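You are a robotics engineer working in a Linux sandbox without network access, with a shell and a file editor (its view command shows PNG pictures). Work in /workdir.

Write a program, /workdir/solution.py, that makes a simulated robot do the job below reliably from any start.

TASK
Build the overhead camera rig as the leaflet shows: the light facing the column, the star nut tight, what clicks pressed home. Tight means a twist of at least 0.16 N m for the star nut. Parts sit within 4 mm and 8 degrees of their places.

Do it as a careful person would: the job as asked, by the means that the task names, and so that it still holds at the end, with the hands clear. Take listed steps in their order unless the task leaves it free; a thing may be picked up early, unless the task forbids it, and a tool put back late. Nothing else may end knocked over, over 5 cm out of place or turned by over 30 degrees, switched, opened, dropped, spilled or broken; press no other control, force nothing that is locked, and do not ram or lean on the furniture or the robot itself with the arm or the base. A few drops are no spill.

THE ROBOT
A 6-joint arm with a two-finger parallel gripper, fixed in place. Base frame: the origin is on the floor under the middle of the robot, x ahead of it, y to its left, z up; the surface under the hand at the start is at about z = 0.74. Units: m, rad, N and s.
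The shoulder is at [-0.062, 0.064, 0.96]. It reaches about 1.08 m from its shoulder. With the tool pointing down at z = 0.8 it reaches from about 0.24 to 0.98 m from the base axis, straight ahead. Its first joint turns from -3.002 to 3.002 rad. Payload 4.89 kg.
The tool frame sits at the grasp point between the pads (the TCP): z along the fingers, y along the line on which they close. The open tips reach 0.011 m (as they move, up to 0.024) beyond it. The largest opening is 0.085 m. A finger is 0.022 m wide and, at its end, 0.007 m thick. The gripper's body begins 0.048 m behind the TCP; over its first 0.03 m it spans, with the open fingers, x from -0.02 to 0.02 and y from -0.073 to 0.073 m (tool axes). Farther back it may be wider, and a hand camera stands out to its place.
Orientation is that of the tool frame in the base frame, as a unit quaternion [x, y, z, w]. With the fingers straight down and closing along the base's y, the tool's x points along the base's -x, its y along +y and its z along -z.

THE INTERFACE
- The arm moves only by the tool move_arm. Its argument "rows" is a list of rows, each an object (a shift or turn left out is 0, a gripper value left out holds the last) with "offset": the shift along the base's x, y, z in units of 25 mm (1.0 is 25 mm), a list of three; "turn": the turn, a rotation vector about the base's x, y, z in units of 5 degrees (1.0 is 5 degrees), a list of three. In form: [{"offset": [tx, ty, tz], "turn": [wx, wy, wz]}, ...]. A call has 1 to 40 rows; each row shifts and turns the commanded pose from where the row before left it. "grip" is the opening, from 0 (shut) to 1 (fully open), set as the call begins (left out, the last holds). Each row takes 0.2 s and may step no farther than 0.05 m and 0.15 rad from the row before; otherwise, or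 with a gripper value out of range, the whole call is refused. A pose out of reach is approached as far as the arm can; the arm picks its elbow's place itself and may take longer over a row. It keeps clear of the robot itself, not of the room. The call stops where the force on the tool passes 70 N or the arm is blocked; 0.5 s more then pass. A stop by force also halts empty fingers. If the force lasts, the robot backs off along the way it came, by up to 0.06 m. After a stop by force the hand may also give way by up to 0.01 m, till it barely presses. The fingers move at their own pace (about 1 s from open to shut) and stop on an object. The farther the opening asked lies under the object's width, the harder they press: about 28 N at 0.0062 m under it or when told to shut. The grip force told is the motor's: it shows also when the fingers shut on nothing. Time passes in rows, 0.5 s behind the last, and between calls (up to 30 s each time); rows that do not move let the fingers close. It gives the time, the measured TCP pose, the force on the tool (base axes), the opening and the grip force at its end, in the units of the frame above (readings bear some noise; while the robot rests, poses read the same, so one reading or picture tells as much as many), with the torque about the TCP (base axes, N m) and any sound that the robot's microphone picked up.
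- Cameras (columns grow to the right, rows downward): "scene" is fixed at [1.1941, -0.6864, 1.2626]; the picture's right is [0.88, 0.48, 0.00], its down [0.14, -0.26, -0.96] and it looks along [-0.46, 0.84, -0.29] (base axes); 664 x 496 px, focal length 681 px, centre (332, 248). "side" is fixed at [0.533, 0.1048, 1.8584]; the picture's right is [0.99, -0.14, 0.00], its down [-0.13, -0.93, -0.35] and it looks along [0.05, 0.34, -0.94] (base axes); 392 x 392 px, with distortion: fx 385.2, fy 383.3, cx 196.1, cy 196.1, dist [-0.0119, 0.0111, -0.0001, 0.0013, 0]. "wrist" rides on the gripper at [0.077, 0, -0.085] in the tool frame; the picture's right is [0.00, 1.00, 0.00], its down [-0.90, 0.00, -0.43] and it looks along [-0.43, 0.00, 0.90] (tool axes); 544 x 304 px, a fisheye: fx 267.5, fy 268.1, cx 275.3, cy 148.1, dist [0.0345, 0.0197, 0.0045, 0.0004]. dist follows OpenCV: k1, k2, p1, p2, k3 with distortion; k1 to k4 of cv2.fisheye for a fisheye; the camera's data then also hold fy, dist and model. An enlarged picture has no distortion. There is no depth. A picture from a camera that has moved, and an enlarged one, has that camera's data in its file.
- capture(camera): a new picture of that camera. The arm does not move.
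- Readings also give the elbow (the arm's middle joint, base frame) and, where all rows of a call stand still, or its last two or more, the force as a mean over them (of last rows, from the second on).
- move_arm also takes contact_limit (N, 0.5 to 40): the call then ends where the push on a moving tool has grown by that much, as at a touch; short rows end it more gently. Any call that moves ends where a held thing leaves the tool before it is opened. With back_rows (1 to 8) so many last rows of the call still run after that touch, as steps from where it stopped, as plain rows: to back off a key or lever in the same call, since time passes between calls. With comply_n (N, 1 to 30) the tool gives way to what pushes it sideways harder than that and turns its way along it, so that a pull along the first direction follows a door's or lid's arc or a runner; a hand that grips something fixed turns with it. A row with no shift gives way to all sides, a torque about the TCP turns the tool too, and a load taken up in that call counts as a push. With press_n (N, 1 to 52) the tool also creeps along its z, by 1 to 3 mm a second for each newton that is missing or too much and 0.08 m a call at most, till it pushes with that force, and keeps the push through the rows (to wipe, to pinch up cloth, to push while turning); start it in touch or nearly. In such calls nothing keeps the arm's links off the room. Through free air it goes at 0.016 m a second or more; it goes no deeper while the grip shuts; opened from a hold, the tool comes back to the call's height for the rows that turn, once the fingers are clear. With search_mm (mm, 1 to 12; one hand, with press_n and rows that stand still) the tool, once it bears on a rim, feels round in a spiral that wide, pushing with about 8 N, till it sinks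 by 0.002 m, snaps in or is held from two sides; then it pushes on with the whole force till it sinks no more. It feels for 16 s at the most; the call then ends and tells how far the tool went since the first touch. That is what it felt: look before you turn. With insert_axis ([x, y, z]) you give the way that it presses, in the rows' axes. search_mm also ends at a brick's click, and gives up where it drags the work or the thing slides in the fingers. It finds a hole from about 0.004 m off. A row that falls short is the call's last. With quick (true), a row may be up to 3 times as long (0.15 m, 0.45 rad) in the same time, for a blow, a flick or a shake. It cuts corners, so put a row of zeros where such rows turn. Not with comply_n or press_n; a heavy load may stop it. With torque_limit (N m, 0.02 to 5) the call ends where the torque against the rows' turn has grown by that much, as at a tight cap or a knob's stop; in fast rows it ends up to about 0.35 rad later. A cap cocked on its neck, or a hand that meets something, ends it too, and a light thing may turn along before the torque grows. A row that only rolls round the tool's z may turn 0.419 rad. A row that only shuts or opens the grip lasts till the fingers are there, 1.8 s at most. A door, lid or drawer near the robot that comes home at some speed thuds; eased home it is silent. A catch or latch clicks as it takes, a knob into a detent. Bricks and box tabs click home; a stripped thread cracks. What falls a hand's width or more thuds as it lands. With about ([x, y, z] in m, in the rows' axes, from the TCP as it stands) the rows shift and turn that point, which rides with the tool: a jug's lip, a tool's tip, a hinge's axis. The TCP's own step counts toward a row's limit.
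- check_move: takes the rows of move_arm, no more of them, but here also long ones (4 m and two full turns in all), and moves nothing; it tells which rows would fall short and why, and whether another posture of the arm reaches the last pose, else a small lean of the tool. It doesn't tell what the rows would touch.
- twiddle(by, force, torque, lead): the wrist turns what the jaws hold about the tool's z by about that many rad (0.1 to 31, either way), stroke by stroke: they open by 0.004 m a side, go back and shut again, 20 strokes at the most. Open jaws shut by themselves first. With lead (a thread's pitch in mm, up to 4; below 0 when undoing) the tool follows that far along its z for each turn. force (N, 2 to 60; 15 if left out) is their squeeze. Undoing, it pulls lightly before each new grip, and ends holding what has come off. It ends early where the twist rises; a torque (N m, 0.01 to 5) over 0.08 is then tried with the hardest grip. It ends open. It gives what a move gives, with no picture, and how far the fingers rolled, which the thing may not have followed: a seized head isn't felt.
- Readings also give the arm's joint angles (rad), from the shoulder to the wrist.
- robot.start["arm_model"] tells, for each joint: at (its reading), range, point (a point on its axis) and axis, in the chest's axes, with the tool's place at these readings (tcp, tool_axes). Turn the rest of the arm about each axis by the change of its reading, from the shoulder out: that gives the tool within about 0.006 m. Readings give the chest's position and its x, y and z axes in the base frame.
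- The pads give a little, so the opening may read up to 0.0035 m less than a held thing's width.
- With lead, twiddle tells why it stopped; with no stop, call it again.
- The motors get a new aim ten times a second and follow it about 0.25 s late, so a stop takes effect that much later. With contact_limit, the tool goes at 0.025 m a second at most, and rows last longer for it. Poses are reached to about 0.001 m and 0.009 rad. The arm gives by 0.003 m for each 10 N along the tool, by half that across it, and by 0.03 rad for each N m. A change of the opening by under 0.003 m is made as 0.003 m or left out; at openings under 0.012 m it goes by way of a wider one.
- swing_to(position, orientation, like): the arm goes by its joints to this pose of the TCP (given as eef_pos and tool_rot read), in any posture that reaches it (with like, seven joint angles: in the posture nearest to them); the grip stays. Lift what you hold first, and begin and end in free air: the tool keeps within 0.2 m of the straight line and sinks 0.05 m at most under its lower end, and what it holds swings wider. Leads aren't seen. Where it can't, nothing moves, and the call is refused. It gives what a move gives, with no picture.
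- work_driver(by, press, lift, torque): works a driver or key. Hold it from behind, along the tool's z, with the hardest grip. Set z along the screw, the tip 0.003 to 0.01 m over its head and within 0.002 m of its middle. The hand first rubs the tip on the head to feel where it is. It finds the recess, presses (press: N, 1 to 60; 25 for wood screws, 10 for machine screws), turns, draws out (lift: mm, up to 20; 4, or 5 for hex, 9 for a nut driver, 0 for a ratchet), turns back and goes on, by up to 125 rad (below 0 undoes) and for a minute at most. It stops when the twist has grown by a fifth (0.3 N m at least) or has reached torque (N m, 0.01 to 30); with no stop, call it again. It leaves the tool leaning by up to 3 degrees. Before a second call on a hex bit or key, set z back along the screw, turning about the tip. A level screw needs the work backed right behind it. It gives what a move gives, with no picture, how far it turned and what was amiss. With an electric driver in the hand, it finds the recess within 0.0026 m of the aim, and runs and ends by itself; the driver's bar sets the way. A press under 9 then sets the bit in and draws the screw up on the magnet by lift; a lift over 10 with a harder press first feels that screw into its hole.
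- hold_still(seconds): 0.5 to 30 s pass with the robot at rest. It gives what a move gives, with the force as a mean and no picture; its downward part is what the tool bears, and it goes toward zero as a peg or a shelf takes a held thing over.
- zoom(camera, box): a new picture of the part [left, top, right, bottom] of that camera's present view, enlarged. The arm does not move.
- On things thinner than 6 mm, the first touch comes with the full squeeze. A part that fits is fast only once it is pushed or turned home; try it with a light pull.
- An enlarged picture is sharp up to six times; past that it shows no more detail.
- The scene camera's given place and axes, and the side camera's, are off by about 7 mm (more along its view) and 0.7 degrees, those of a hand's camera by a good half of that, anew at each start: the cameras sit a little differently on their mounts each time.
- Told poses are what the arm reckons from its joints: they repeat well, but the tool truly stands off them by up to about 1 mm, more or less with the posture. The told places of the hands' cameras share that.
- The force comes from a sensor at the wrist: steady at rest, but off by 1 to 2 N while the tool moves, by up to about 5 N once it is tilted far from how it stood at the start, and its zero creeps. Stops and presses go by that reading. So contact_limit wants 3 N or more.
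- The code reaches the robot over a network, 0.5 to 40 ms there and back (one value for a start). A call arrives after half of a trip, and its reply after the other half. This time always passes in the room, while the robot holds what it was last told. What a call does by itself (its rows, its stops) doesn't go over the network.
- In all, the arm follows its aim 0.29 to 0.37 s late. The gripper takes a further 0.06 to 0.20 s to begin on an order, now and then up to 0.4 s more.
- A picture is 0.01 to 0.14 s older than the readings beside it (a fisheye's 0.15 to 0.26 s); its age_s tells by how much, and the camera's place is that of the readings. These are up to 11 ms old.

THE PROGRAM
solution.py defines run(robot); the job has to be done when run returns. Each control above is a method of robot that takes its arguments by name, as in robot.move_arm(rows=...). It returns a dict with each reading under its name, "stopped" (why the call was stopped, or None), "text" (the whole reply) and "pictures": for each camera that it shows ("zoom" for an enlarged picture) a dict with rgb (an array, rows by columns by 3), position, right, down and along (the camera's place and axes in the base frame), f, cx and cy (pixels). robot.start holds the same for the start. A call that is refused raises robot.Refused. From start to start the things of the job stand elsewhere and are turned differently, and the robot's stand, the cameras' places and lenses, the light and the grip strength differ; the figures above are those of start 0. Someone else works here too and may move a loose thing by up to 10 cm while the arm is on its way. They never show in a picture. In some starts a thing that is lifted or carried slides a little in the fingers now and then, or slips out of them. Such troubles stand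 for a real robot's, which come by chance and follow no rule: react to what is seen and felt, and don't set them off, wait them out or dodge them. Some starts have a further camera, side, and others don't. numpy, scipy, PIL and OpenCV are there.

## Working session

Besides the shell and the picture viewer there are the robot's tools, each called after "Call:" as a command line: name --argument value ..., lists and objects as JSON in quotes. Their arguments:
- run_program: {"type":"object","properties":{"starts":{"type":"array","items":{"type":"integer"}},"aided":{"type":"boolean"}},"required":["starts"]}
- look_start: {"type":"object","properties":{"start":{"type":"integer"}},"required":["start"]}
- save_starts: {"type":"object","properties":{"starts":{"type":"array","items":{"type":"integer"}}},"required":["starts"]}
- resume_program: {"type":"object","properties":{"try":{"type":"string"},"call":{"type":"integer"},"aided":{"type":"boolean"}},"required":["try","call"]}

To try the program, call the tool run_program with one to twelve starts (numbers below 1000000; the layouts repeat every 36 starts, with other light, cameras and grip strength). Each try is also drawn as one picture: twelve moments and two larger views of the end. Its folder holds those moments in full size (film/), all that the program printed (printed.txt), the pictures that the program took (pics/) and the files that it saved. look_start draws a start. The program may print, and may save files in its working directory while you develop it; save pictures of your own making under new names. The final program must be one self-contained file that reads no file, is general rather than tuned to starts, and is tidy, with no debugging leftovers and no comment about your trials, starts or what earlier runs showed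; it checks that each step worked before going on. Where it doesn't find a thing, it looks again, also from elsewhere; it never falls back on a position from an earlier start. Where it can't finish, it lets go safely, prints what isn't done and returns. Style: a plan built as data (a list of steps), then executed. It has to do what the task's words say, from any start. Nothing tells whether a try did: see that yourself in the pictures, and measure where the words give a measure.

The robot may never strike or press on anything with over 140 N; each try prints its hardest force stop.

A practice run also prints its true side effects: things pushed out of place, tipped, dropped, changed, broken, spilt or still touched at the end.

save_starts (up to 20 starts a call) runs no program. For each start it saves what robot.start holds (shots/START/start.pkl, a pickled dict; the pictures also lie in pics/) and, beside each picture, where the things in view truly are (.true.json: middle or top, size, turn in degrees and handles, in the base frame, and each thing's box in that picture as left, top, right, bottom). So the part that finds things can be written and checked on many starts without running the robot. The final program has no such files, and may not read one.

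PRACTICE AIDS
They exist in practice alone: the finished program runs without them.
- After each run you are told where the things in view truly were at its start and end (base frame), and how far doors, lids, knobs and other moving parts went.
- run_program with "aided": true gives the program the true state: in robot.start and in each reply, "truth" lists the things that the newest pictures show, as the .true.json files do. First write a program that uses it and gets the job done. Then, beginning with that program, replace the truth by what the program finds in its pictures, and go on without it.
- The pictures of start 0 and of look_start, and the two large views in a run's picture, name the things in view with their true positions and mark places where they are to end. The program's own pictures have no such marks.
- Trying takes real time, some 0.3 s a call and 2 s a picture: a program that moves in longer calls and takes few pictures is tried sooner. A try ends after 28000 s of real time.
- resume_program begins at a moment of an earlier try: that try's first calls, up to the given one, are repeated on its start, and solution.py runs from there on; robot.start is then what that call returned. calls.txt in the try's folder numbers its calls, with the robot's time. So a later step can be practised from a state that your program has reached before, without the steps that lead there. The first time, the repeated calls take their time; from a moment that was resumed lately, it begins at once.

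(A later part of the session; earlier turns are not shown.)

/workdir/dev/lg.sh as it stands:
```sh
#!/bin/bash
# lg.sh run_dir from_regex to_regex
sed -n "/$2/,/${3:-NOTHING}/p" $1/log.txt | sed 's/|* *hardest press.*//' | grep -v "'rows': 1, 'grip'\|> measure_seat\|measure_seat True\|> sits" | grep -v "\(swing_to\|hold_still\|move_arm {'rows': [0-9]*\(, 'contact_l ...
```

```bash
cd /workdir && dev/lg.sh runs/017_start0 "^ 723.5" | grep -v "fit .*\(q=0.[5-9]\)" | head -75; grep -h "heard" runs/017_*/log.txt | sed 's/move_arm//; s/M \[.*heard/heard/' | cut -c1-140
```

```text
 723.5 #477 {10,cl: 4} [660 481.6 976.4] F [-0.3 -0.4 -0.6] M [0.05,-0.08,0.0] w 0.0541 28.2 STOP10 heard: pop
 725.6 #478 {3,press_n: 9,search_mm: 4} [659.3 481.1 973.1] F [1.1 -0.5 0.] M [-0.02,-0.06,-0.02] w 0.0541 27.6 stopped in row 3: it sank and bears again,or is held from two sides the tool went since 
 725.6 height 17.5 [pop]
 725.6 > press camera #478
 726.9 #479 {10,cl: 4} [659 480.9 973.2] F [0.5 0.4 0.7] M [0.05,-0.04,-0.03] w 0.0541 27.4 STOP4 heard: snap
 726.9 height 17.6 [pop,snap]
 737.5 fit 87 boom [87,88] q=0.18 n=239 moved [1.39 0.34 2.5] [0.28 0.15 -1.24] at [618.68 557.97 947.48] tilt 0.6
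 737.5 fit 88 camera [87,88] q=0.23 n=331 moved [-2.1 -2.41 3.46] [0.83 -1.78 -3.71] at [666.12 485.84 943.5] tilt 1.8
 737.5 sits False [10.51 18.24 23.85 0.99]
 737.5 ! Setback in advance the camera does not sit
 737.5 > recover #488
 737.5 > advance camera #488
 747.4 > locate camera #496
 754.2 transfer camera 0.92 w 0.054 z [0 0 -1.] at [0 0 53.08] q [0.5 0.52 1.54 2.54 1.57 -0.14] stop None
 754.2 > take camera #502
 769.5 load moved [0.36 -0.65 0.15] [-1.11 0.77 -0.16]
 769.5 > insert camera #513
 775.5 load moved [-0.16 0.21 -0.32] [-0.21 0.05 0.12]
 775.5 fit 96 boom [95] q=0.44 n=68 moved [0.08 0.35 1.05] [-0.16 -0.23 0.05] at [619.39 558.99 946.19] tilt 0.9
 780.6 #521 {11,cl: 4} [672.8 493.3 980.6] F [0.6 0 -1.3] M [0.02,0.08,0.04] w 0.0545 27.3 
 780.6 height 17.4 []
 780.6 > press camera #521
 783.3 #522 {10,cl: 4} [673 493.2 962.7] F [0.5 -0.6 0.] M [0.04,0.04,0.03] w 0.0545 27.4 
 784.8 #523 {4,press_n: 6.0} [673 493.1 960.5] F [0.5 -0.8 2.7] M [0.15,0.05,0.03] w 0.0545 27.6 
 786.2 #524 {4,press_n: 10.0} [672.9 492.7 958.2] F [-0.2 -2 8.] M [0.33,0.11,0.02] w 0.0545 27.1 
 787.7 #525 {4,press_n: 14.0} [673 492.3 957.1] F [0.5 -4.3 11.4] M [0.32,0.14,-0.02] w 0.0545 27.2 heard: pop
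 789.2 #526 {4,press_n: 18.0} [672.6 492.3 955.9] F [2.7 -2.1 6.7] M [-0.01,-0.05,0.0] w 0.0545 27.6 heard: pop
 790.7 #527 {4,press_n: 22.0} [674.3 491 950.4] F [2.9 -5.5 16.1] M [0.28,0.39,-0.02] w 0.0547 27.6 heard: snap
 790.7 height -12.9 [pop,pop,snap]
 801.9 fit 97 boom [96,97] q=0.37 n=169 moved [-0.61 -0.84 -1.3] [0.14 -0.12 -0.39] at [618.78 558.15 944.89] tilt 0.7
 801.9 fit 98 camera [96,97] q=0.40 n=264 moved [-0.97 -0.5 -1.9] [1.79 0.16 -0.21] at [672.66 491.66 939.32] tilt 0.9
 801.9 sits True [1.17 -1.89 1.8 0.19]
 801.9 > advance battery #536
 808 > locate battery #542
 816 transfer battery 1.57 w 0.03 z [0 0 -1.] at [0 0 31.32] q [0.23 0.84 1.33 2.17 1.57 0.06] stop None
 816 > take battery #549
 830.3 load moved [-0.49 0.86 0.85] [0.2 -0.59 -0.28]
 830.3 > insert battery #560
 837.6 load moved [0.73 0.64 -0.43] [0 0.14 -0.01]
 837.6 fit 106 camera [104] q=0.41 n=131 moved [-1.07 1.63 2.02] [-0.13 -0.08 0.] at [670.96 493.75 941.06] tilt 1.5
 842.4 #569 {10,cl: 4} [671.4 491.1 998.3] F [1.3 -1.5 1.] M [-0.01,0.03,0.03] w 0.0299 27.8 
 842.4 height -1.3 []
 842.4 > press battery #569
 843.9 #570 {4,press_n: 6.0} [672 490.6 996.9] F [2.1 -3 5.7] M [-0.06,0.07,0.02] w 0.0299 27.6 heard: snap
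 843.9 height -2.7 [snap]
 854.2 fit 107 camera [105,106] q=0.45 n=220 moved [0.66 -0.84 -5.36] [-0.65 1.08 -0.08] at [671.61 492.91 935.7] tilt 1.0
 854.2 sits False [0.96 3.92 0.22 0.02]
 854.2 ! Setback in advance the battery does not sit
 854.2 > recover #579
 854.2 > advance battery #579
 860.6 > locate battery #586
 865.4 transfer battery 1.71 w 0.03 z [0 0 -1.] at [0 0 31.32] q [0.5 0.73 0.94 1.66 1.54 1.39] stop None
 865.4 > take battery #592
 876.3 > press battery #600
 877.5 #601 {2,cl: 4} [671.7 492.1 997.2] F [0.6 -0.1 2.] M [0.09,0.1,0.04] w 0.0299 28.2 STOP2 
 879 #602 {4,press_n: 6.0} [671.8 492 996.8] F [0.7 -0.6 6.2] M [0.1,0.13,0.05] w 0.0299 27.9 
 880.5 #603 {4,press_n: 10.0} [672.1 491.9 996.5] F [0.3 -0.9 9.8] M [0.13,0.13,0.04] w 0.0299 28 
 882 #604 {4,press_n: 14.0} [672.3 491.8 996.3] F [0 -1.1 13.3] M [0.12,0.19,0.03] w 0.0299 27.9 
 883.5 #605 {4,press_n: 18.0} [673.9 489.8 993.4] F [4.1 -6.2 13.5] M [0.2,0.32,-0.01] w 0.0299 27.8 heard: snap,pop
 883.5 height -1.6 [snap,pop]
 894.3 fit 114 camera [112,113] q=0.38 n=184 moved [2.58 -2.82 -3.46] [-1.55 1.3 0.64] at [674.2 489.56 933.53] tilt 2.6
 894.3 sits False [5.33 -0.93 2.42 0.47]
 894.3 ! Setback in advance the battery does not sit
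 894.3 > recover #614
 894.3 > advance battery #614
 901.6 fit 116 camera [114,115] q=0.44 n=203 moved [2.89 -3.13 -2.67] [-0.41 0.59 0.39] at [674.51 489.25 934.33] tilt 1.4
 901.6 > measure_stand #621
 910.7 fit 119 stand [116,117] q=0.45 n=415 moved [0.82 -0.93 0.07] [-0.04 0 0.03] at [647.97 516.49 762.07] tilt 0.0
 919.4 fit 120 camera [118,119] q=0.45 n=207 moved [2.75 -3.13 -2.25] [-0.88 -0.61 0.41] at [674.33 489.46 934.76] tilt 1.0
 919.4 > locate battery #636
 924.2 transfer battery 2.16 w 0.03 z [0 0 -1.] at [0 0 31.32] q [0.49 0.73 0.95 1.67 1.53 1.38] stop None
 924.2 > take battery #642
 933.7 > press battery #649
 935.2 #650 {4,press_n: 6.0} [675.9 487 992.8] F [1.1 -1.8 4.3] M [0.03,0.06,0.06] w 0.0299 27.5 
 936.7 #651 {4,press_n: 10.0} [674.8 487.6 992.6] F [-0.7 -0.4 5.7] M [0.03,-0.22,0.01] w 0.0299 26.9 
 138.5    #81  {'rows': 4, 'press_n': 18.0} [595.  584.5 844. ] F [-3.3 -5.7 18.7] heard: snap
 217.4    #129  {'rows': 4, 'press_n': 18.0} [594. 581. 909.] F [-5.3  2.8 18.3] heard: snap
 520.2    #322  {'rows': 4, 'press_n': 22.0} [551.  643.6 953.3] F [-4.   1.6 14.5] heard: pop
 524.2    #324  {'rows': 1, 'grip': 0.712} [552.  642.3 948.2] F [ 0.2 -0.4 -1.1] heard: snap
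 723.5    #477  {'rows': 10, 'contact_limit': 4} [660.  481.6 976.4] F [-0.3 -0.4 -0.6] heard: pop
 726.9    #479  {'rows': 10, 'contact_limit': 4} [659.  480.9 973.2] F [0.5 0.4 0.7] heard: snap
 787.7    #525  {'rows': 4, 'press_n': 14.0} [673.  492.3 957.1] F [ 0.5 -4.3 11.4] heard: pop
 789.2    #526  {'rows': 4, 'press_n': 18.0} [672.6 492.3 955.9] F [ 2.7 -2.1  6.7] heard: pop
 790.7    #527  {'rows': 4, 'press_n': 22.0} [674.3 491.  950.4] F [ 2.9 -5.5 16.1] heard: snap
 843.9    #570  {'rows': 4, 'press_n': 6.0} [672.  490.6 996.9] F [ 2.1 -3.   5.7] heard: snap
 883.5    #605  {'rows': 4, 'press_n': 18.0} [673.9 489.8 993.4] F [ 4.1 -6.2 13.5] heard: snap, pop
 938.2    #652  {'rows': 4, 'press_n': 14.0} [676.5 486.3 989.2] F [ 2.5 -5.3 13.5] heard: pop
 942.7    #655  {'rows': 4, 'press_n': 26.0} [677.3 483.9 987.8] F [ 3.  -9.4 25.5] heard: snap
 148.0    #80  {'rows': 4, 'press_n': 22.0} [459.6 538.9 843.4] F [-3.8 -1.  19.8] heard: snap
 211.3    #127  {'rows': 4, 'press_n': 18.0} [458.2 530.8 909.2] F [-1.7 -1.2 16. ] heard: snap
 485.3    #284  {'rows': 40, 'torque_limit': 0.08} [461.9 536.9 970.5] F [-0.2  0.1 -0.5] heard: pop
 486.2    #285  {'rows': 1} [461.9 537.  970.5] F [ 0.  -0.3  0.1] heard: snap
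 487.9    #287  {'rows': 1} [462.  537.  970.5] F [ 0.6 -0.3  0.2] heard: pop
 489.7    #289  {'rows': 1} [461.9 537.1 970.5] F [ 0.4 -0.4  0.2] heard: snap
 491.4    #291  {'rows': 1} [461.9 537.1 970.5] F [ 0.3 -0.1  0. ] heard: pop
 125.3    #76  {'rows': 4, 'press_n': 18.0} [568.9 462.6 843.9] F [-3.4 -2.3 17. ] heard: snap
 184.8    #123  {'rows': 4, 'press_n': 18.0} [567.5 461.3 908.7] F [-1.9 -1.  16.8] heard: snap
 413.5    #257  {'rows': 1} [571.3 465.  972.6] F [0.2 0.  0.9] heard: pop
 414.4    #258  {'rows': 1} [571.2 465.  972.6] F [0.2 0.1 0.9] heard: snap
 416.0    #260  {'rows': 1} [571.1 465.  972.5] F [-0.2  0.4  0.8] heard: pop
 547.4    #375  {'rows': 4, 'press_n': 10.0} [528.9 511.3 959.6] F [-4.9  6.6  3.8] heard: snap
 615.5    #423  {'rows': 4, 'press_n': 22.0} [529.8 515.  950.5] F [-2.  -1.  12.5] heard: pop
 619.5    #425  {'rows': 1, 'grip': 0.729} [529.5 515.6 949.6] F [-0.4  0.8  1. ] heard: snap
 698.4    #487  {'rows': 4, 'press_n': 22.0} [647.5 368.5 951.1] F [ 4.2 -7.1 18.2] heard: pop
 704.2    #490  {'rows': 5} [616.3 345.3 975.9] F [-0.6 -0.9  0.9] heard: snap
 763.3    #535  {'rows': 4, 'press_n': 26.0} [652.  373.9 991. ] F [ 4.6 -4.1 23. ] heard: snap
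 820.2    #585  {'rows': 4, 'press_n': 22.0} [655.2 372.7 995.6] F [ 4.3 -5.9 17.2] heard: pop
 873.6    #631  {'rows': 4, 'press_n': 6.0} [656.7 372.1 997.5] F [-3.7  2.4  6.7] heard: snap
```

```bash
cd /workdir && cat dev/xbase.py; sed -n '245,275p' runs/017_start4/calls.txt | cut -c1-150; dev/lg.sh runs/017_start4 "> advance counter" | grep -v "fit " | cut -c1-150 | head -90
```

```text
import numpy as np, time, pickle
from scipy.spatial.transform import Rotation as Rot
np.set_printoptions(precision=4,suppress=True,linewidth=200)
CAM_T=np.array([0.077,0,-0.085]); 
def unit(v): v=np.asarray(v,float); return v/np.linalg.norm(v)
CAM_R=np.array([[0,1,0],unit([-0.9026,0,-0.4305]),unit([-0.4305,0,0.9026])]).T
class X:
    def __init__(s,robot):
        s.r=robot; s.last=robot.start; s.log=[]
        s.p=np.array(s.last['eef_pos']); s.R=Rot.from_quat(s.last['tool_rot']).as_matrix()
    def upd(s,r):
        s.last=r; s.p=np.array(r['eef_pos']); s.R=Rot.from_quat(r['tool_rot']).as_matrix()
    def go(s,p,R=None,step=0.03,astep=0.12,tail=1,**kw):
        if R is None: R=s.R
        d=np.array(p)-s.p; w=Rot.from_matrix(R@s.R.T).as_rotvec()
        n=int(max(1,np.ceil(np.linalg.norm(d)/step),np.ceil(np.linalg.norm(w)/astep)))
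        rows=[{'offset':list(d/n/0.025),'turn':list(np.degrees(w)/n/5)} for _ in range(n)]+[{}]*tail
        t=time.time()
        while rows:
            r=s.r.move_arm(rows=rows[:40],**kw); rows=rows[40:]
        s.upd(r)
        print('go',np.array(p),'err',s.p-p,np.degrees(Rot.from_matrix(R@s.R.T).as_rotvec()),r['stopped'],'dt %.1f'%(time.time()-t),r['time_s'],r['joint angles'],list(r['pictures']))
        return r
    def zoom(s,cam,box,tag=''):
        t=time.time()
        r=s.r.zoom(camera=cam,box=[int(b) for b in box]); pic=r['pictures']['zoom']
        s.log.append(dict(tag=tag,cam=cam,pic=pic,p=s.p.copy(),R=s.R.copy(),q=s.last['joint angles'],width=s.last['width'],box=box,truth=r.get('truth')))
        print('zoom',tag,pic['f'],pic['cx'],pic['cy'],pic['rgb'].shape,'dt %.1f'%(time.time()-t))
        return r
    def save(s): pickle.dump(s.log,open('log.pkl','wb'))
def look(target,dirv,dist,xhint):
    """tool pose whose camera looks along dirv at target"""
    a=unit(dirv); dn=unit(np.array(xhint)-a*(a@xhint)); rt=np.cross(dn,a)
    Rc=np.array([rt,dn,a]).T; Rt=Rc@CAM_R.T
    return np.array(target)-a*dist-Rt@CAM_T,Rt
def project(pic,P):
    P=np.atleast_2d(P)
    d=P-np.array(pic['position']); x=d@np.array(pic['right']);y=d@np.array(pic['down']);z=d@np.array(pic['along'])
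    a,b=x/z,y/z; m=pic.get('model')
    if m=='fisheye':
        r=np.hypot(a,b)+1e-12;t=np.arctan(r);k=pic['dist'];td=t*(1+k[0]*t**2+k[1]*t**4+k[2]*t**6+k[3]*t**8);a,b=a*td/r,b*td/r
    return np.c_[pic['f']*a+pic['cx'],pic.get('fy',pic['f'])*b+pic['cy']]
def Rz(a): return Rot.from_euler('z',a,degrees=True).as_matrix()
DOWN=np.diag([-1.,1,-1])
245 377.5 s move_arm
246 378.9 s move_arm
247 381.8 s move_arm
248 383.0 s move_arm
249 394.7 s move_arm
250 395.7 s move_arm
251 398.6 s move_arm
252 400.0 s move_arm
253 410.1 s move_arm
254 411.0 s move_arm
255 411.8 s move_arm
256 412.7 s move_arm
257 413.5 s move_arm
258 414.4 s move_arm
259 415.2 s move_arm
260 416.0 s move_arm
261 416.9 s move_arm
262 418.0 s move_arm
263 418.9 s move_arm
264 420.1 s move_arm
265 421.4 s move_arm
266 422.8 s move_arm
267 424.1 s move_arm
268 425.2 s swing_to
269 426.2 s hold_still
270 426.2 s zoom
271 427.9 s swing_to
272 428.9 s hold_still
273 428.9 s zoom
274 430.5 s swing_to
275 431.5 s hold_still
 483 > advance counterweight #323
 489.7 > measure_stand #329
 507.7 > locate counterweight #344
 515.2 transfer counterweight 0.54 w 0.0475 z [0 0 -1.] at [0 0 26.24] q [0.97 0.82 1.39 2.21 1.57 0.76] stop None
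 515.2 > take counterweight #352
 529.4 load moved [-0.04 0.68 -0.3] [-0.06 -0.1 -0.05]
 529.4 > insert counterweight #363
 535.5 load moved [0.15 -0.42 0.07] [-0.1 -0.08 -0.]
 540.5 #372 {11,cl: 4} [533 507.6 993.9] F [-0.3 0.9 -2.7] M [-0.09,-0.02,0.0] w 0.0476 41.7 
 540.5 height 32.2 []
 540.5 > press counterweight #372
 544.6 #373 {17,cl: 4} [530.9 509 962.8] F [-1.5 1.1 0.3] M [-0.04,-0.15,0.0] w 0.0476 41 
 546 #374 {4,press_n: 6.0} [530.9 509 962.] F [-1.8 1.2 2.3] M [-0.05,-0.14,0.01] w 0.0476 40.9 
 547.4 #375 {4,press_n: 10.0} [528.9 511.3 959.6] F [-4.9 6.6 3.8] M [-0.04,-0.02,0.05] w 0.0472 39.6 heard: snap
 547.4 height -2.4 [snap]
 561.8 sits False [4.62 -4.33 4.99 0.01]
 561.8 ! Setback in advance the counterweight does not sit
 561.8 > recover #386
 561.8 > advance counterweight #386
 567.5 > locate counterweight #392
 574.8 transfer counterweight 0.21 w 0.0475 z [-0.25 0.07 -0.97] at [1.56 -0.42 21.03] q [0.55 0.48 1.48 1.99 1.34 1.66] stop None
 574.8 > take counterweight #399
 589.2 load moved [0.3 0.18 -0.39] [0.15 0.05 -0.02]
 589.2 > insert counterweight #409
 594 load moved [-0.03 0.12 0.33] [0.06 -0.07 -0.03]
 597.4 #417 {11,cl: 4} [532.5 508.6 993.9] F [-0.1 0.8 -1.5] M [-0.14,-0.08,-0.01] w 0.048 41.5 STOP4 
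 608.3 #418 {3,press_n: 9,search_mm: 4} [529.9 513.7 952.8] F [-0.4 0.3 -0.1] M [-0.04,-0.05,0.01] w 0.048 41.3 stopped in row 3: it sank and bears ag
 608.3 height 0.1 []
 608.3 > press counterweight #418
 609.7 #419 {4,press_n: 6.0} [529.9 513.8 952.5] F [-0.7 0.9 2.6] M [0.0,-0.11,0.0] w 0.048 41 
 611.2 #420 {4,press_n: 10.0} [529.9 513.9 952.3] F [-0.9 0.9 5.7] M [-0.09,-0.15,0.01] w 0.048 41.6 
 612.6 #421 {4,press_n: 14.0} [530.1 514.1 952.] F [-1.6 0.7 9.2] M [-0.09,-0.22,0.0] w 0.048 41.6 
 614 #422 {4,press_n: 18.0} [530.1 514.1 951.7] F [-2.6 0.3 13.5] M [-0.07,-0.23,0.01] w 0.048 41.2 
 615.5 #423 {4,press_n: 22.0} [529.8 515 950.5] F [-2 -1 12.5] M [0.24,-0.12,0.01] w 0.048 42.1 heard: pop
 616.9 #424 {4,press_n: 26.0} [529.4 515.1 948.1] F [-2 3.4 15.1] M [-0.11,-0.23,0.05] w 0.0476 40.3 
 616.9 height -4.6 [pop]
 631.9 sits True [1.04 -0.88 2.87 0.01]
 631.9 > advance camera #434
 638.1 > measure_stand #440
 651.9 > locate camera #453
 659.5 transfer camera 1.39 w 0.054 z [-0 -0.71 -0.71] at [0 7.13 50.13] q [-0.02 1.02 1.35 2.98 1 -0.68] stop None
 659.5 > take camera #460
 674.9 load moved [0.59 0.7 -0.51] [-0.32 0.14 0.18]
 674.9 > insert camera #471
 683.7 load moved [0.14 0.18 -0.1] [-0.21 0.88 -0.06]
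 688.5 #481 {10,cl: 4} [646.5 372.2 980.3] F [-0.9 -0.6 -0.2] M [0.02,0.06,-0.04] w 0.054 41.5 
 688.5 height 18.2 []
 688.5 > press camera #481
 691.2 #482 {10,cl: 4} [646.3 372.1 961.8] F [-0.4 -0.5 0.9] M [-0.01,0.1,-0.03] w 0.054 40.3 
 692.6 #483 {4,press_n: 6.0} [645.5 372 959.3] F [0.4 -1.2 2.7] M [0.05,0.07,-0.08] w 0.054 40.8 
 694.1 #484 {4,press_n: 10.0} [645.6 371.3 955.9] F [-0.4 -1.1 5.9] M [0.15,0.14,-0.06] w 0.054 41.3 
 695.5 #485 {4,press_n: 14.0} [645.4 371.2 954.8] F [-0.2 -1.2 10.2] M [0.28,0.23,-0.03] w 0.054 40.8 
 697 #486 {4,press_n: 18.0} [645.3 370.8 953.7] F [-0.3 -0.6 14.5] M [0.35,0.31,-0.05] w 0.054 41.1 
 698.4 #487 {4,press_n: 22.0} [647.5 368.5 951.1] F [4.2 -7.1 18.2] M [0.17,0.22,-0.08] w 0.054 41.8 heard: pop
 699.8 #488 {4,press_n: 26.0} [647.1 368.6 949.3] F [4.9 -8 20.3] M [0.41,0.13,-0.04] w 0.0548 42 
 699.8 height -12.7 [pop]
 704.2 #490 {5} [616.3 345.3 975.9] F [-0.6 -0.9 0.9] M [0.1,0.04,0.0] w 0.066 0.1 heard: snap
 714.2 sits True [0.74 -0.16 1.53 1.01]
 714.2 > advance battery #497
 722 > locate battery #503
 730.4 transfer battery 1.63 w 0.03 z [0 0 -1.] at [0 0 31.32] q [-0.15 0.55 2.01 2.69 1.4 -0.27] stop None
 730.4 > take battery #510
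 744 load moved [-0.34 0.78 0.24] [-0.09 -0.46 0.12]
 744 > insert battery #521
 750 load moved [0.4 -0.48 -0.09] [-0.39 -0.05 -0.28]
 754.6 #529 {10,cl: 4} [650.1 374.5 998.] F [0.6 -0.4 3.4] M [-0.08,-0.06,0.0] w 0.03 41.9 
 754.6 height -0.8 []
 754.6 > press battery #529
 756.1 #530 {4,press_n: 6.0} [650.2 374.2 997.4] F [0.7 -0.1 4.6] M [-0.07,-0.03,-0.02] w 0.03 42.6 
 757.5 #531 {4,press_n: 10.0} [650.5 374 994.4] F [1.7 -1.8 7.3] M [-0.05,-0.06,-0.02] w 0.03 42 
 758.9 #532 {4,press_n: 14.0} [651.2 374.1 992.6] F [3.2 -3.6 12.] M [-0.08,0.0,0.04] w 0.03 41.4 
 760.4 #533 {4,press_n: 18.0} [651.7 374.1 991.8] F [3.5 -3.5 18.] M [-0.09,0.14,0.05] w 0.03 41.3 
 761.8 #534 {4,press_n: 22.0} [651.9 374 991.7] F [2.8 -3.5 20.5] M [-0.07,0.19,0.04] w 0.03 42.3 
 763.3 #535 {4,press_n: 26.0} [652 373.9 991.] F [4.6 -4.1 23.] M [-0.01,0.23,0.03] w 0.03 41.5 heard: snap
 763.3 height -7.8 [snap]
 774.5 sits False [1.46 -3.03 1.05 0.27]
 774.5 ! Setback in advance the battery does not sit
 774.5 > recover #544
 774.5 > advance battery #544
 781.3 > measure_stand #550
 796.7 > locate battery #565
 803 transfer battery 1.95 w 0.03 z [0 0 -1.] at [0 0 35.32] q [0.36 0.51 1.29 1.79 1.54 -1.96] stop None
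 803 > take battery #572
 813 > press battery #580
 814.4 #581 {4,press_n: 6.0} [652.9 374.8 999.6] F [-0.2 -0.6 5.8] M [0.08,0.01,0.01] w 0.03 41.4 
 815.9 #582 {4,press_n: 10.0} [652.9 374.7 998.7] F [-0.1 -0.7 10.3] M [0.09,0.1,0.0] w 0.03 41.9 
 817.3 #583 {4,press_n: 14.0} [652.9 374.9 998.1] F [0.9 -2.8 14.1] M [0.06,0.14,0.01] w 0.03 41.7 
 818.7 #584 {4,press_n: 18.0} [652.9 374.7 997.7] F [0.6 -3.3 18.3] M [0.07,0.25,0.03] w 0.03 41.8 
 820.2 #585 {4,press_n: 22.0} [655.2 372.7 995.6] F [4.3 -5.9 17.2] M [-0.19,-0.08,0.06] w 0.03 42.2 heard: pop
 821.6 #586 {4,press_n: 26.0} [655.7 372.7 994.] F [6.6 -7.7 23.] M [-0.06,0.0,0.0] w 0.03 41.7 
```

```bash
cd /workdir && cat > dev/xh.py <<'E'
import numpy as np
from scipy.spatial.transform import Rotation as Rot
np.set_printoptions(precision=2,suppress=True,linewidth=200)
class H:
    def __init__(s,robot): s.r=robot; s.upd(robot.start); s.out=[]
    def upd(s,r):
        s.last=r; s.p=np.array(r['eef_pos']); s.R=Rot.from_quat(r['tool_rot']).as_matrix(); s.q=r['joint angles']
    def c(s,tag,k='move_arm',**a):
        r=getattr(s.r,k)(**a); s.upd(r)
        h=[l for l in r['text'].split('\n') if 'heard' in l or 'tool went' in l or 'rolled' in l]
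        s.out.append(f"{tag} {(s.p*1000).round(1)} q5={s.q[6]:.3f} F{np.array(r.get('mean force',r['wrist_force']))} M{np.array(r['ft_torque'])} w={r['width']} {(r['stopped'] or '')[:70]} {h if h else ''}".replace('  ',' '))
        open('x.txt','w').write('\n'.join(s.out)+'\n')
        return r
    def roll(s,a,n=1,dz=0,tag='roll',**k): return s.c(tag,rows=[{'turn':list(s.R[:,2]*np.degrees(a)/5/n),'offset':[0,0,dz/25/n]}]*n,**k)
    def move(s,d,n=1,tag='move',**k): return s.c(tag,rows=[{'offset':list(np.array(d)/25/n)}]*n,**k)
    def grip(s,g): return s.c('grip',rows=[{}],grip=g/85)
    def press(s,f,n=4,axis=(0,0,-1),**k): return s.c(f'press{f}',rows=[{}]*n,press_n=f,insert_axis=list(axis),**k)
E
cat dev/xh.py > solution.py; cat >> solution.py <<'E'
def run(robot):
    h=H(robot)
    h.roll(0.55-h.q[6],20,dz=-1)
    for i in range(45):
        h.roll(0.025)
        if h.last['ft_torque'][2]>0.27: break
    h.c('hold','hold_still',seconds=1)
    for i in range(12):
        h.roll(-0.02)
        if h.last['ft_torque'][2]<0.02: break
    h.grip(43);h.grip(0)
    for f in (6,12,18,24): h.press(f)
    h.grip(43);h.move((0,0,4));h.grip(0)
    for i in range(14):
        h.roll(0.02)
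        if h.last['ft_torque'][2]>0.25: break
    h.grip(43)
E
```

```text
(no output)
```

Call:
resume_program --try "runs/017_start4" --call 252

```text
start 4: the program ran to its end; ended at 447 s after 45 calls; force stops 0; side effects: none; picture: runs/018_start4/film.png
truly, at the start (base frame, m): slate stand middle [0.635, 0.394, 0.762], turned -48.0 degrees; red boom middle [0.359, 0.518, 0.775], turned -46.0 degrees; counterweight middle [0.364, 0.674, 0.762], turned 142.0 degrees; small camera middle [0.905, 0.255, 0.771], turned 138.0 degrees; black column middle [0.441, 0.664, 0.806], turned -46.0 degrees; silver column middle [0.51, 0.592, 0.798], turned -46.0 degrees; star nut middle [0.427, 0.563, 0.758], turned -177.0 degrees; battery pack middle [0.656, 0.091, 0.756], turned -173.0 degrees; microphone middle [0.493, 0.328, 0.751], turned 71.0 degrees; foam windscreen middle [0.798, 0.048, 0.768], turned 19.0 degrees; video light middle [0.833, 0.128, 0.758], turned 125.0 degrees; column board middle [0.417, 0.573, 0.748], turned -46.0 degrees; leaflet middle [0.699, 0.467, 1.05], turned -45.0 degrees
truly, at the end (base frame, m): slate stand middle [0.635, 0.394, 0.762], turned -48.0 degrees; red boom middle [0.598, 0.434, 0.944], turned -49.0 degrees; counterweight middle [0.364, 0.674, 0.762], turned 142.0 degrees; small camera middle [0.905, 0.255, 0.771], turned 138.0 degrees; black column middle [0.572, 0.463, 0.816], turned -48.0 degrees; silver column middle [0.574, 0.461, 0.904], turned -48.0 degrees; star nut middle [0.576, 0.46, 0.949], turned -161.0 degrees; battery pack middle [0.656, 0.091, 0.756], turned -173.0 degrees; microphone middle [0.493, 0.328, 0.751], turned 71.0 degrees; foam windscreen middle [0.798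, 0.048, 0.768], turned 19.0 degrees; video light middle [0.833, 0.128, 0.758], turned 125.0 degrees; leaflet middle [0.699, 0.467, 1.05], turned -45.0 degrees; column board middle [0.417, 0.573, 0.748], turned -46.0 degrees
```

```bash
cd /workdir && cat $(ls -d runs/* | tail -1)/x.txt
```

```text
roll [571.2 465.4 972.6] q5=0.548 F[5.4 3. 1.9] M[ 0.25 -0.04 0.05] w=0.0328 
roll [571.3 465.5 972.6] q5=0.574 F[2.5 0.9 2.8] M[ 0.18 -0.04 0.03] w=0.0328 
roll [571.2 465.5 972.6] q5=0.597 F[5.2 0.8 2.2] M[0.18 0.  0.03] w=0.0328 
roll [571.2 465.5 972.6] q5=0.625 F[4.7 1.5 2.3] M[ 0.15 -0.1  0.04] w=0.0328 
roll [571.2 465.5 972.6] q5=0.648 F[2.2 1.3 1.9] M[ 0.11 -0.09 0.03] w=0.0328 
roll [571.2 465.5 972.6] q5=0.679 F[2.6 1. 2. ] M[ 0.17 -0.02 0.05] w=0.0328 
roll [571.2 465.5 972.5] q5=0.702 F[2.8 1.1 1.7] M[ 0.21 -0.06 0.01] w=0.0332 
roll [571.2 465.5 972.5] q5=0.723 F[2.5 0.8 2.4] M[ 0.18 -0.06 0.03] w=0.0332 
roll [571.2 465.5 972.5] q5=0.752 F[2.3 0.9 2.4] M[ 0.16 -0.07 0.02] w=0.0332 
roll [571.1 465.6 972.5] q5=0.771 F[2.5 0.7 2.5] M[ 0.18 -0.09 0.02] w=0.0332 
roll [571.1 465.4 972.5] q5=0.801 F[2.5 0.4 2.5] M[ 0.03 -0.03 0.03] w=0.0332 
roll [571.1 465.5 972.5] q5=0.822 F[2.6 0.9 2.6] M[ 0.17 -0.04 0.02] w=0.0332 
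roll [571. 465.4 972.5] q5=0.853 F[2.2 0.6 2.8] M[ 0.02 -0.09 0.02] w=0.0332 
roll [571.1 465.5 972.5] q5=0.871 F[2.5 0.5 2.3] M[ 0.25 -0.08 0.02] w=0.0332 
roll [571. 465.5 972.5] q5=0.899 F[2.5 0.6 2.4] M[ 0.23 -0.11 0.05] w=0.0332 
roll [571. 465.4 972.5] q5=0.925 F[2.4 0. 2.7] M[ 0.07 -0.07 0.06] w=0.0332 
roll [571. 465.5 972.5] q5=0.953 F[2.6 0.2 3.1] M[ 0.24 -0.11 0.07] w=0.0332 
roll [571. 465.5 972.5] q5=0.977 F[ 2.4 -0.1 3.1] M[ 0.26 -0.06 0.1 ] w=0.0332 
roll [571.2 465.5 972.5] q5=0.997 F[ 2.5 -0.3 2.1] M[ 0.22 -0.27 0.1 ] w=0.0332 
roll [571. 465.5 972.5] q5=1.023 F[ 2.5 -0.3 2.7] M[ 0.27 -0.13 0.14] w=0.0332 
roll [571. 465.5 972.5] q5=1.047 F[ 2.3 -0.6 2.9] M[ 0.31 -0.16 0.14] w=0.0332 
roll [571.1 465.4 972.5] q5=1.072 F[ 2.7 -0.4 2.9] M[ 0.26 -0.24 0.15] w=0.0332 
roll [571. 465.4 972.4] q5=1.094 F[ 2.5 -0.4 2.7] M[ 0.3 -0.15 0.18] w=0.0328 
roll [571. 465.4 972.4] q5=1.121 F[ 2.4 -0.2 2.5] M[ 0.24 -0.33 0.2 ] w=0.0328 
roll [570.3 465.8 972.5] q5=1.147 F[1.6 0.9 3.2] M[ 0.16 -0.21 0.09] w=0.0328 ['heard: pop']
roll [570.5 465.4 972.5] q5=1.171 F[2.4 0.5 3.3] M[-0.04 -0.21 0.12] w=0.0328 
roll [570.3 465.3 972.5] q5=1.189 F[1.6 0.3 3.4] M[ 0.04 -0.24 0.18] w=0.0328 
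roll [570.6 465.5 972.5] q5=1.220 F[1.9 0.2 3.2] M[ 0.21 -0.16 0.24] w=0.0328 
roll [570.2 465.4 972.5] q5=1.239 F[ 2.6 -0.1 3.6] M[ 0.01 -0.07 0.25] w=0.0328 
roll [570.3 465.3 972.5] q5=1.267 F[1.6 0.2 3.3] M[-0.04 -0.01 0.27] w=0.0328 
roll [569.9 465.2 972.2] q5=1.295 F[2.6 0.1 4. ] M[ 0.01 -0.1  0.3 ] w=0.0328 
hold [570. 465.1 972.2] q5=1.295 F[1.63 0.14 3.85] M[ 0.01 -0.07 0.27] w=0.0328 
roll [570. 465.4 972.2] q5=1.283 F[0.7 0.5 4.5] M[ 0.24 -0.02 -0.05] w=0.0328 
grip [569.9 465.2 971.3] q5=1.283 F[0.05 0.28 1.68] M[-0.04 -0.07 -0.01] w=0.0428 
grip [569.9 465.1 971.4] q5=1.283 F[-0.32 0.29 0.91] M[-0.05 -0.06 -0.01] w=0.0328 
press6 [569.9 465.2 971.4] q5=1.285 F[-0.77 0.1  4.92] M[-0.09 -0.01 -0.02] w=0.0328 
press12 [570. 465.3 971.4] q5=1.285 F[-1.39 -0.2 11.04] M[-0.16 0.04 -0.01] w=0.0328 
press18 [570.4 466. 971.2] q5=1.285 F[-1.88 -0.4 16.94] M[-0.16 0.03 -0.01] w=0.0328 
press24 [570. 465.8 971. ] q5=1.285 F[-1.62 -0.05 23.05] M[-0.14 -0.12 0.01] w=0.0328 
grip [570. 465.8 971.2] q5=1.285 F[-0.43 0.29 1.04] M[-0.04 -0.05 -0.02] w=0.0428 
move [570. 464.8 963.9] q5=1.283 F[-0.4 0.1 1. ] M[ 0.  -0.06 0.01] w=0.0428 
grip [569.4 465. 964.2] q5=1.283 F[ 0.09 -0.03 0.97] M[ 0.  -0.18 0. ] w=0.0332 
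roll [569.3 465.3 964.1] q5=1.293 F[-0.5 0.8 3.2] M[-0.03 -0.11 0.24] w=0.0332 
roll [569.1 465.5 964.1] q5=1.311 F[-0.5 0.9 1.1] M[-0.01 -0.05 0.3 ] w=0.0332 
grip [570. 465.4 964.1] q5=1.319 F[-0.26 0.25 0.84] M[-0.02 -0.04 0. ] w=0.0428 
```

```bash
cd /workdir && grep -E "#(81|82|83|129|130|131) " runs/017_start0/log.txt | cut -c1-170;  grep -E "#(424|425|426|535|536|537) " runs/017_start4/log.txt | cut -c1-170; cat >> solution.py <<'E'
def run(robot):
    h=H(robot)
    print(h.last['text'][:900])
    h.press(24,8)
    print(h.last['text'][:1200])
    h.grip(43)
    print(h.last['text'][:1200])
    h.move((0,0,0),tag='zero')
    h.move((0,0,0),3,tag='zero')
    h.move((0,0,1))
    h.move((0,0,1))
    h.move((0,0,971-h.p[2]*1000))
    h.grip(0)
    h.press(24,8)
    h.press(1,6)
    h.grip(43)
    h.move((0,0,1))
    h.move((0,0,971-h.p[2]*1000))
    h.grip(0)
    h.press(24,8)
    for i in range(6): h.move((0,0,2))
    h.grip(43)
    h.move((0,0,1))
E
```

```text
 138.5    #81 move_arm {'rows': 4, 'press_n': 18.0} [595.  584.5 844. ] F [-3.3 -5.7 18.7] M [0.21, 0.03, 0.05] w 0.0221 27.6  heard: snap
 140.5    #82 move_arm {'rows': 1, 'grip': 0.425} [594.9 583.6 843.4] F [ 0.1 -0.3 -0.4] M [0.06, 0.0, 0.02] w 0.0363 0.0  
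 142.6    #83 move_arm {'rows': 7} [578.9 573.5 904.9] F [ 0.  -0.4 -0.7] M [0.08, -0.01, 0.01] w 0.0363 0.1  
 217.4    #129 move_arm {'rows': 4, 'press_n': 18.0} [594. 581. 909.] F [-5.3  2.8 18.3] M [0.04, 0.06, 0.08] w 0.0221 27.9  heard: snap
 219.5    #130 move_arm {'rows': 1, 'grip': 0.425} [594. 581. 909.] F [ 0.2 -0.1 -0.8] M [0.05, 0.03, 0.02] w 0.0361 0.0  
 221.6    #131 move_arm {'rows': 7} [577.2 563.1 977.4] F [-0.2  0.2 -0.9] M [0.01, -0.03, -0.02] w 0.0361 0.1  
 616.9    #424 move_arm {'rows': 4, 'press_n': 26.0} [529.4 515.1 948.1] F [-2.   3.4 15.1] M [-0.11, -0.23, 0.05] w 0.0476 40.3  
 619.5    #425 move_arm {'rows': 1, 'grip': 0.729} [529.5 515.6 949.6] F [-0.4  0.8  1. ] M [-0.11, -0.09, -0.03] w 0.0624 0.1  heard: snap
 621.2    #426 move_arm {'rows': 5} [536.9 501.5 985.7] F [-0.5  0.7  0.4] M [-0.08, -0.1, -0.02] w 0.0624 0.1  
 763.3    #535 move_arm {'rows': 4, 'press_n': 26.0} [652.  373.9 991. ] F [ 4.6 -4.1 23. ] M [-0.01, 0.23, 0.03] w 0.03 41.5  heard: snap
 765.8    #536 move_arm {'rows': 1, 'grip': 0.518} [651.5 374.3 994.2] F [-0.6  0.5  0.7] M [-0.05, -0.1, -0.01] w 0.044 0.1  
 767.1    #537 move_arm {'rows': 3} [ 649.7  374.4 1014.2] F [-0.5  0.4  0.3] M [-0.02, -0.09, -0.05] w 0.0436 0.0  
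```

Call:
resume_program --try "runs/017_start4" --call 252

```text
start 4: the program ran to its end; ended at 428 s after 23 calls; force stops 0; side effects: none; picture: runs/019_start4/film.png
truly, at the start (base frame, m): slate stand middle [0.635, 0.394, 0.762], turned -48.0 degrees; red boom middle [0.359, 0.518, 0.775], turned -46.0 degrees; counterweight middle [0.364, 0.674, 0.762], turned 142.0 degrees; small camera middle [0.905, 0.255, 0.771], turned 138.0 degrees; black column middle [0.441, 0.664, 0.806], turned -46.0 degrees; silver column middle [0.51, 0.592, 0.798], turned -46.0 degrees; star nut middle [0.427, 0.563, 0.758], turned -177.0 degrees; battery pack middle [0.656, 0.091, 0.756], turned -173.0 degrees; microphone middle [0.493, 0.328, 0.751], turned 71.0 degrees; foam windscreen middle [0.798, 0.048, 0.768], turned 19.0 degrees; video light middle [0.833, 0.128, 0.758], turned 125.0 degrees; column board middle [0.417, 0.573, 0.748], turned -46.0 degrees; leaflet middle [0.699, 0.467, 1.05], turned -45.0 degrees
truly, at the end (base frame, m): slate stand middle [0.635, 0.394, 0.762], turned -48.0 degrees; red boom middle [0.594, 0.439, 0.944], turned -48.0 degrees; counterweight middle [0.364, 0.674, 0.762], turned 142.0 degrees; small camera middle [0.905, 0.255, 0.771], turned 138.0 degrees; black column middle [0.571, 0.465, 0.816], turned -48.0 degrees; silver column middle [0.571, 0.465, 0.904], turned -48.0 degrees; star nut middle [0.571, 0.464, 0.949], turned 33.0 degrees; battery pack middle [0.656, 0.091, 0.756], turned -173.0 degrees; microphone middle [0.493, 0.328, 0.751], turned 71.0 degrees; foam windscreen middle [0.798, 0.048, 0.768], turned 19.0 degrees; video light middle [0.833, 0.128, 0.758], turned 125.0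 degrees; leaflet middle [0.699, 0.467, 1.05], turned -45.0 degrees; column board middle [0.417, 0.573, 0.748], turned -46.0 degrees
time_s: 400.0
eef_pos: [0.5699, 0.4659, 0.9737]
tool_rot: [0.973, -0.23, 0.01, 0.022]
wrist_force: [0.6, 2.1, 0.8]
mean force: [0.43, 1.38, 0.67]
ft_torque: [0.01, -0.05, -0.02]
width: 0.0328
gripper_force: 42.2
joint angles: [0.56, 0.511, 0.0, 1.353, 1.848, 1.616, -2.115]
elbow: [0.2329, 0.1171, 1.3313]
joints allow a turn about the tool's z of: [5.061, -0.873]
chest position: [0.0001, 0.0002, 0.9599]
chest axes: [[1.0, 0.0, 0.0], [0.0, 1.0, -0.0001], [0.0, 0.0001, 1.0]]
time_s: 402.2
eef_pos: [0.5702, 0.466, 0.9734]
tool_rot: [0.973, -0.23, 0.013, 0.018]
wrist_force: [-2.6, 1.7, 24.2]
mean force: [-1.94, 1.53, 20.6]
ft_torque: [0.03, 0.03, 0.0]
width: 0.0328
gripper_force: 41.7
joint angles: [0.56, 0.51, 0.0, 1.36, 1.861, 1.614, -2.117]
elbow: [0.2321, 0.116, 1.331]
joints allow a turn about the tool's z of: [5.061, -0.873]
chest position: [-0.0003, -0.0001, 0.9599]
chest axes: [[1.0, 0.0, 0.0005], [0.0, 1.0, 0.0003], [-0.0005, -0.0003, 1.0]]
time_s: 404.3
eef_pos: [0.5701, 0.466, 0.9735]
tool_rot: [0.973, -0.23, 0.013, 0.018]
wrist_force: [-0.1, 0.0, 0.3]
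mean force: [-0.27, 0.16, 0.51]
ft_torque: [0.0, -0.03, 0.0]
width: 0.0428
gripper_force: 0.1
joint angles: [0.56, 0.508, 0.0, 1.361, 1.861, 1.614, -2.117]
elbow: [0.231, 0.116, 1.3309]
joints allow a turn about the tool's z of: [5.061, -0.873]
chest position: [0.0001, 0.0002, 0.9599]
chest axes: [[1.0, 0.0, 0.0], [0.0, 1.0, 0.0], [0.0, 0.0, 1.0]]
```

```bash
cd /workdir && cat $(ls -d runs/* | tail -1)/x.txt
```

```text
press24 [570.2 466. 973.4] q5=-2.117 F[-1.94 1.53 20.6 ] M[0.03 0.03 0. ] w=0.0328 
grip [570.1 466. 973.5] q5=-2.117 F[-0.27 0.16 0.51] M[ 0.  -0.03 0. ] w=0.0428 
zero [570. 466. 973.5] q5=-2.117 F[-0.18 0.06 0.39] M[-0.03 -0.04 0. ] w=0.0428 
zero [570. 466. 973.5] q5=-2.117 F[-0.21 0.09 0.38] M[-0.01 -0.03 0. ] w=0.0428 
move [570. 464.9 963.4] q5=-2.117 F[-0.3 0.2 1.3] M[-0.02 -0.07 0. ] w=0.0428 
move [570. 465. 964.5] q5=-2.117 F[-0.1 0.4 1. ] M[-0.06 -0.03 0. ] w=0.0428 
move [569.9 464.8 970.6] q5=-2.117 F[-0.3 0.6 -0.3] M[-0.11 -0.03 -0.01] w=0.0428 
grip [570.1 465.7 970.8] q5=-2.117 F[0.5 2.12 0.25] M[ 0.03 -0.09 -0.04] w=0.0332 
press24 [570.3 466. 970.5] q5=-2.117 F[-0.77 0.47 20.17] M[ 0.07 -0.05 -0.05] w=0.0328 
press1 [570.2 465.8 970.6] q5=-2.117 F[1.14 1.19 4.61] M[ 0.19 -0.24 -0.05] w=0.0328 
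grip [569.4 465.8 969.6] q5=-2.115 F[-0.16 0.44 0.58] M[ 0.  -0.09 -0.01] w=0.0428 
move [569.4 465.8 970.7] q5=-2.115 F[-0.3 0.4 0.3] M[-0.04 -0.04 -0.01] w=0.0428 
move [569.4 465.7 971.7] q5=-2.115 F[-0.2 0.5 0. ] M[-0.08 -0.03 -0.02] w=0.0428 
grip [569.5 466. 971.9] q5=-2.115 F[0.15 1.22 0.41] M[-0.03 -0.06 -0.02] w=0.0332 
press24 [569.8 466.1 971.7] q5=-2.115 F[-2.01 2.03 20.45] M[ 0.01 -0.02 -0.04] w=0.0328 
move [569.7 466.1 971.6] q5=-2.115 F[-2.3 1.7 20. ] M[ 0.02 0.04 -0.01] w=0.0328 
move [569.7 466. 971.6] q5=-2.117 F[-1.9 1.9 16.1] M[0.02 0.  0.02] w=0.0328 
move [569.6 466. 971.6] q5=-2.115 F[-1.3 2.2 12. ] M[ 0.05 -0.03 0.01] w=0.0328 
move [569.6 465.9 971.7] q5=-2.115 F[-0.9 2.5 8.2] M[ 0.08 -0.08 0. ] w=0.0328 
move [569.6 465.9 971.7] q5=-2.115 F[-0.3 2.9 4.3] M[ 0.11 -0.08 -0.01] w=0.0328 
move [569.5 465.8 971.7] q5=-2.115 F[0.4 3.3 0.2] M[ 0.16 -0.11 -0.02] w=0.0328 
grip [569.6 465.5 971.6] q5=-2.115 F[0.01 0.92 0.28] M[ 0.  -0.06 0. ] w=0.0428 
move [569.7 465.4 972.9] q5=-2.115 F[0.1 0.3 0.3] M[-0.05 -0.01 0.01] w=0.0428 
```

```bash
cd /workdir && wc -l runs/018_start4/calls.txt; tail -15 runs/018_start4/calls.txt | head -5; cat dev/xh.py > solution.py; cat >> solution.py <<'E'
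def run(robot):
    h=H(robot)
    for i in range(8):
        h.roll(-0.01)
        if h.last['ft_torque'][2]<-0.12 or 'snap' in h.last['text']: break
    ax=np.array([np.cos(np.radians(-48)),np.sin(np.radians(-48)),0]);ay=np.cross([0,0,1],ax)
    for a in (ax,ay):
        for d in (2,2,-2,-2,-2,-2,2,2): h.move(a*d,tag=f'side{d}')
    for i in range(6): h.move((0,0,2),tag='up')
    for i in range(12): h.move((0,0,-2),tag='down')
E
```

```text
297 runs/018_start4/calls.txt
283 430.0 s move_arm
284 431.5 s hold_still
285 432.4 s move_arm
286 433.4 s move_arm
287 434.7 s move_arm
```

Call:
resume_program --try "runs/018_start4" --call 285

```text
start 4: the program ran to its end; ended at 468 s after 41 calls; force stops 0; side effects: rig nut is still touched; picture: runs/020_start4/film.png
truly, at the start (base frame, m): slate stand middle [0.635, 0.394, 0.762], turned -48.0 degrees; red boom middle [0.359, 0.518, 0.775], turned -46.0 degrees; counterweight middle [0.364, 0.674, 0.762], turned 142.0 degrees; small camera middle [0.905, 0.255, 0.771], turned 138.0 degrees; black column middle [0.441, 0.664, 0.806], turned -46.0 degrees; silver column middle [0.51, 0.592, 0.798], turned -46.0 degrees; star nut middle [0.427, 0.563, 0.758], turned -177.0 degrees; battery pack middle [0.656, 0.091, 0.756], turned -173.0 degrees; microphone middle [0.493, 0.328, 0.751], turned 71.0 degrees; foam windscreen middle [0.798, 0.048, 0.768], turned 19.0 degrees; video light middle [0.833, 0.128, 0.758], turned 125.0 degrees; column board middle [0.417, 0.573, 0.748], turned -46.0 degrees; leaflet middle [0.699, 0.467, 1.05], turned -45.0 degrees
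truly, at the end (base frame, m): slate stand middle [0.635, 0.394, 0.762], turned -48.0 degrees; red boom middle [0.594, 0.44, 0.945], turned -47.0 degrees; counterweight middle [0.364, 0.674, 0.762], turned 142.0 degrees; small camera middle [0.905, 0.255, 0.771], turned 138.0 degrees; black column middle [0.571, 0.465, 0.816], turned -46.0 degrees; silver column middle [0.571, 0.465, 0.904], turned -46.0 degrees; star nut middle [0.571, 0.465, 0.949], turned -158.0 degrees; battery pack middle [0.656, 0.091, 0.756], turned -173.0 degrees; microphone middle [0.493, 0.328, 0.751], turned 71.0 degrees; foam windscreen middle [0.798, 0.048, 0.768], turned 19.0 degrees; video light middle [0.833, 0.128, 0.758], turned 125.0 degrees; leaflet middle [0.699, 0.467, 1.05], turned -45.0 degrees; column board middle [0.417, 0.573, 0.748], turned -46.0 degrees
```

```bash
cd /workdir && cat $(ls -d runs/* | tail -1)/x.txt
```

```text
roll [570. 465.5 972.3] q5=1.274 F[ 0.3 -0.1 3.9] M[ 0.08 -0.08 -0.02] w=0.0328 
roll [569.9 465.4 972.3] q5=1.267 F[0.6 0. 4.3] M[ 0.03 -0.03 -0.02] w=0.0328 
roll [570.4 465.5 972.3] q5=1.255 F[ 1.4 -0.4 3.3] M[ 0.04 -0.18 -0.07] w=0.0328 
roll [569.8 465.9 972.3] q5=1.251 F[2. 0.5 3.6] M[ 0.18 -0.14 -0.12] w=0.0328 
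roll [570.3 465.6 972.3] q5=1.236 F[ 1.4 -0.5 3.8] M[ 0.03 -0.24 -0.12] w=0.0328 
roll [569.9 465.4 972.3] q5=1.232 F[ 0.7 -0.3 4.3] M[ 0.07 -0.1 -0.12] w=0.0328 
roll [570.6 465.5 972.2] q5=1.220 F[1.5 0.5 3.3] M[ 0.21 -0.31 -0.24] w=0.0328 
side2 [570.7 464.9 972.3] q5=1.218 F[1. 2.4 3.4] M[ 0.27 -0.17 -0.29] w=0.0328 
side2 [572. 463.9 972.3] q5=1.215 F[-1.8 3.6 3.8] M[ 0.32 -0.14 -0.32] w=0.0328 
side-2 [571. 464.4 972.5] q5=1.216 F[0.9 1.6 3.2] M[ 0.23 -0.19 -0.24] w=0.0328 
side-2 [570.5 465. 972.2] q5=1.218 F[2.3 0.7 3.2] M[ 0.19 -0.23 -0.21] w=0.0328 
side-2 [569.7 466.2 972.4] q5=1.225 F[ 3. -1.5 3.2] M[ 0.04 -0.38 -0.28] w=0.0328 
side-2 [567.7 467.6 972.2] q5=1.230 F[ 3.2 -2.1 3.6] M[-0.09 -0.32 -0.31] w=0.0328 
side2 [568.7 466.6 972.2] q5=1.220 F[1.4 0.4 3.9] M[ 0.05 -0.13 -0.17] w=0.0328 
side2 [569.3 465.9 972.3] q5=1.213 F[0.5 1.2 3.5] M[ 0.16 -0.05 -0.06] w=0.0328 
side2 [570.4 466.4 972.1] q5=1.213 F[-0.4 -0.1 4. ] M[ 0.1  0.09 -0.03] w=0.0328 
side2 [572.1 467.4 972.2] q5=1.216 F[-1.2 -0.7 4.5] M[-0.14 0.01 -0.08] w=0.0328 
side-2 [571.2 466.3 972.2] q5=1.213 F[-0.2 0.1 4.2] M[-0.03 -0.02 -0.02] w=0.0328 
side-2 [570.1 465.8 972.2] q5=1.213 F[1. 0.9 3.5] M[ 0.1 -0.16 -0.02] w=0.0328 
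side-2 [569. 464.5 972.5] q5=1.213 F[2.6 2.2 3.8] M[ 0.25 -0.26 -0.07] w=0.0328 
side-2 [567.8 464. 972.5] q5=1.216 F[4. 3.2 3. ] M[ 0.33 -0.4 -0.21] w=0.0328 
side2 [568.8 464.5 972.1] q5=1.215 F[2. 1.7 3.7] M[ 0.33 -0.32 -0.12] w=0.0328 
side2 [570. 465.6 972.2] q5=1.213 F[0.5 0.8 3.6] M[ 0.13 -0.18 -0.05] w=0.0328 
up [570.1 465.1 972.8] q5=1.211 F[-0.9 1.  6.7] M[-0.03 -0.05 -0.03] w=0.0328 
up [569.8 465.6 974.5] q5=1.213 F[ 0.2 0.5 -1.2] M[ 0.17 -0.21 -0.02] w=0.0328 
up [570.1 465.2 976.8] q5=1.211 F[ 0.4 0.6 -3.7] M[ 0.19 -0.11 -0.03] w=0.0328 
up [569.8 465.1 979. ] q5=1.213 F[ 0.7 1.2 -4. ] M[ 0.26 -0.18 -0.03] w=0.0328 
up [570. 465.1 980.8] q5=1.211 F[ 0.7 0.7 -4. ] M[ 0.22 -0.15 -0.03] w=0.0328 
up [570.1 465.6 982.6] q5=1.213 F[ 0.5 0.7 -3.5] M[ 0.12 -0.07 -0.02] w=0.0328 
down [569.4 465.7 981.6] q5=1.213 F[ 0.7 1. -3. ] M[ 0.16 -0.17 -0.04] w=0.0328 
down [570. 465.4 979.4] q5=1.211 F[ 0.7 1. -2.4] M[ 0.11 -0.1 -0.01] w=0.0328 
down [569.5 465.9 977.8] q5=1.215 F[ 1.  0.9 -1.5] M[ 0.07 -0.19 -0.04] w=0.0328 
down [569.7 464.9 975.5] q5=1.211 F[ 1.1 1.4 -2.3] M[ 0.2 -0.16 -0.04] w=0.0328 
down [570. 465.1 973.7] q5=1.211 F[ 0.5 1.2 -2.6] M[ 0.24 -0.21 -0.02] w=0.0328 
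down [570.2 465.4 973.6] q5=1.211 F[0.5 0.5 2.7] M[ 0.15 -0.07 -0.01] w=0.0328 
down [569.6 465.6 973.5] q5=1.215 F[0.8 0.7 7.3] M[ 0.11 -0.09 -0.02] w=0.0328 
down [570.2 465.3 973.4] q5=1.211 F[-0.2 0.5 11.1] M[ 0.07 -0.05 -0.01] w=0.0328 
down [569.5 465.8 972.8] q5=1.215 F[ 0.1 0.3 14.1] M[-0.02 -0.05 -0.02] w=0.0328 
down [570.6 465.5 972.5] q5=1.213 F[ 0.3 0. 16.6] M[-0.06 -0.16 0. ] w=0.0328 ['heard: snap']
down [570.6 465.3 972.5] q5=1.211 F[ 0.3 0.8 20.5] M[-0.03 -0.1  0.01] w=0.0328 
down [570.8 465.7 972.4] q5=1.213 F[-0.6 -0.5 24.6] M[-0.1 -0.12 0.02] w=0.0328 
```

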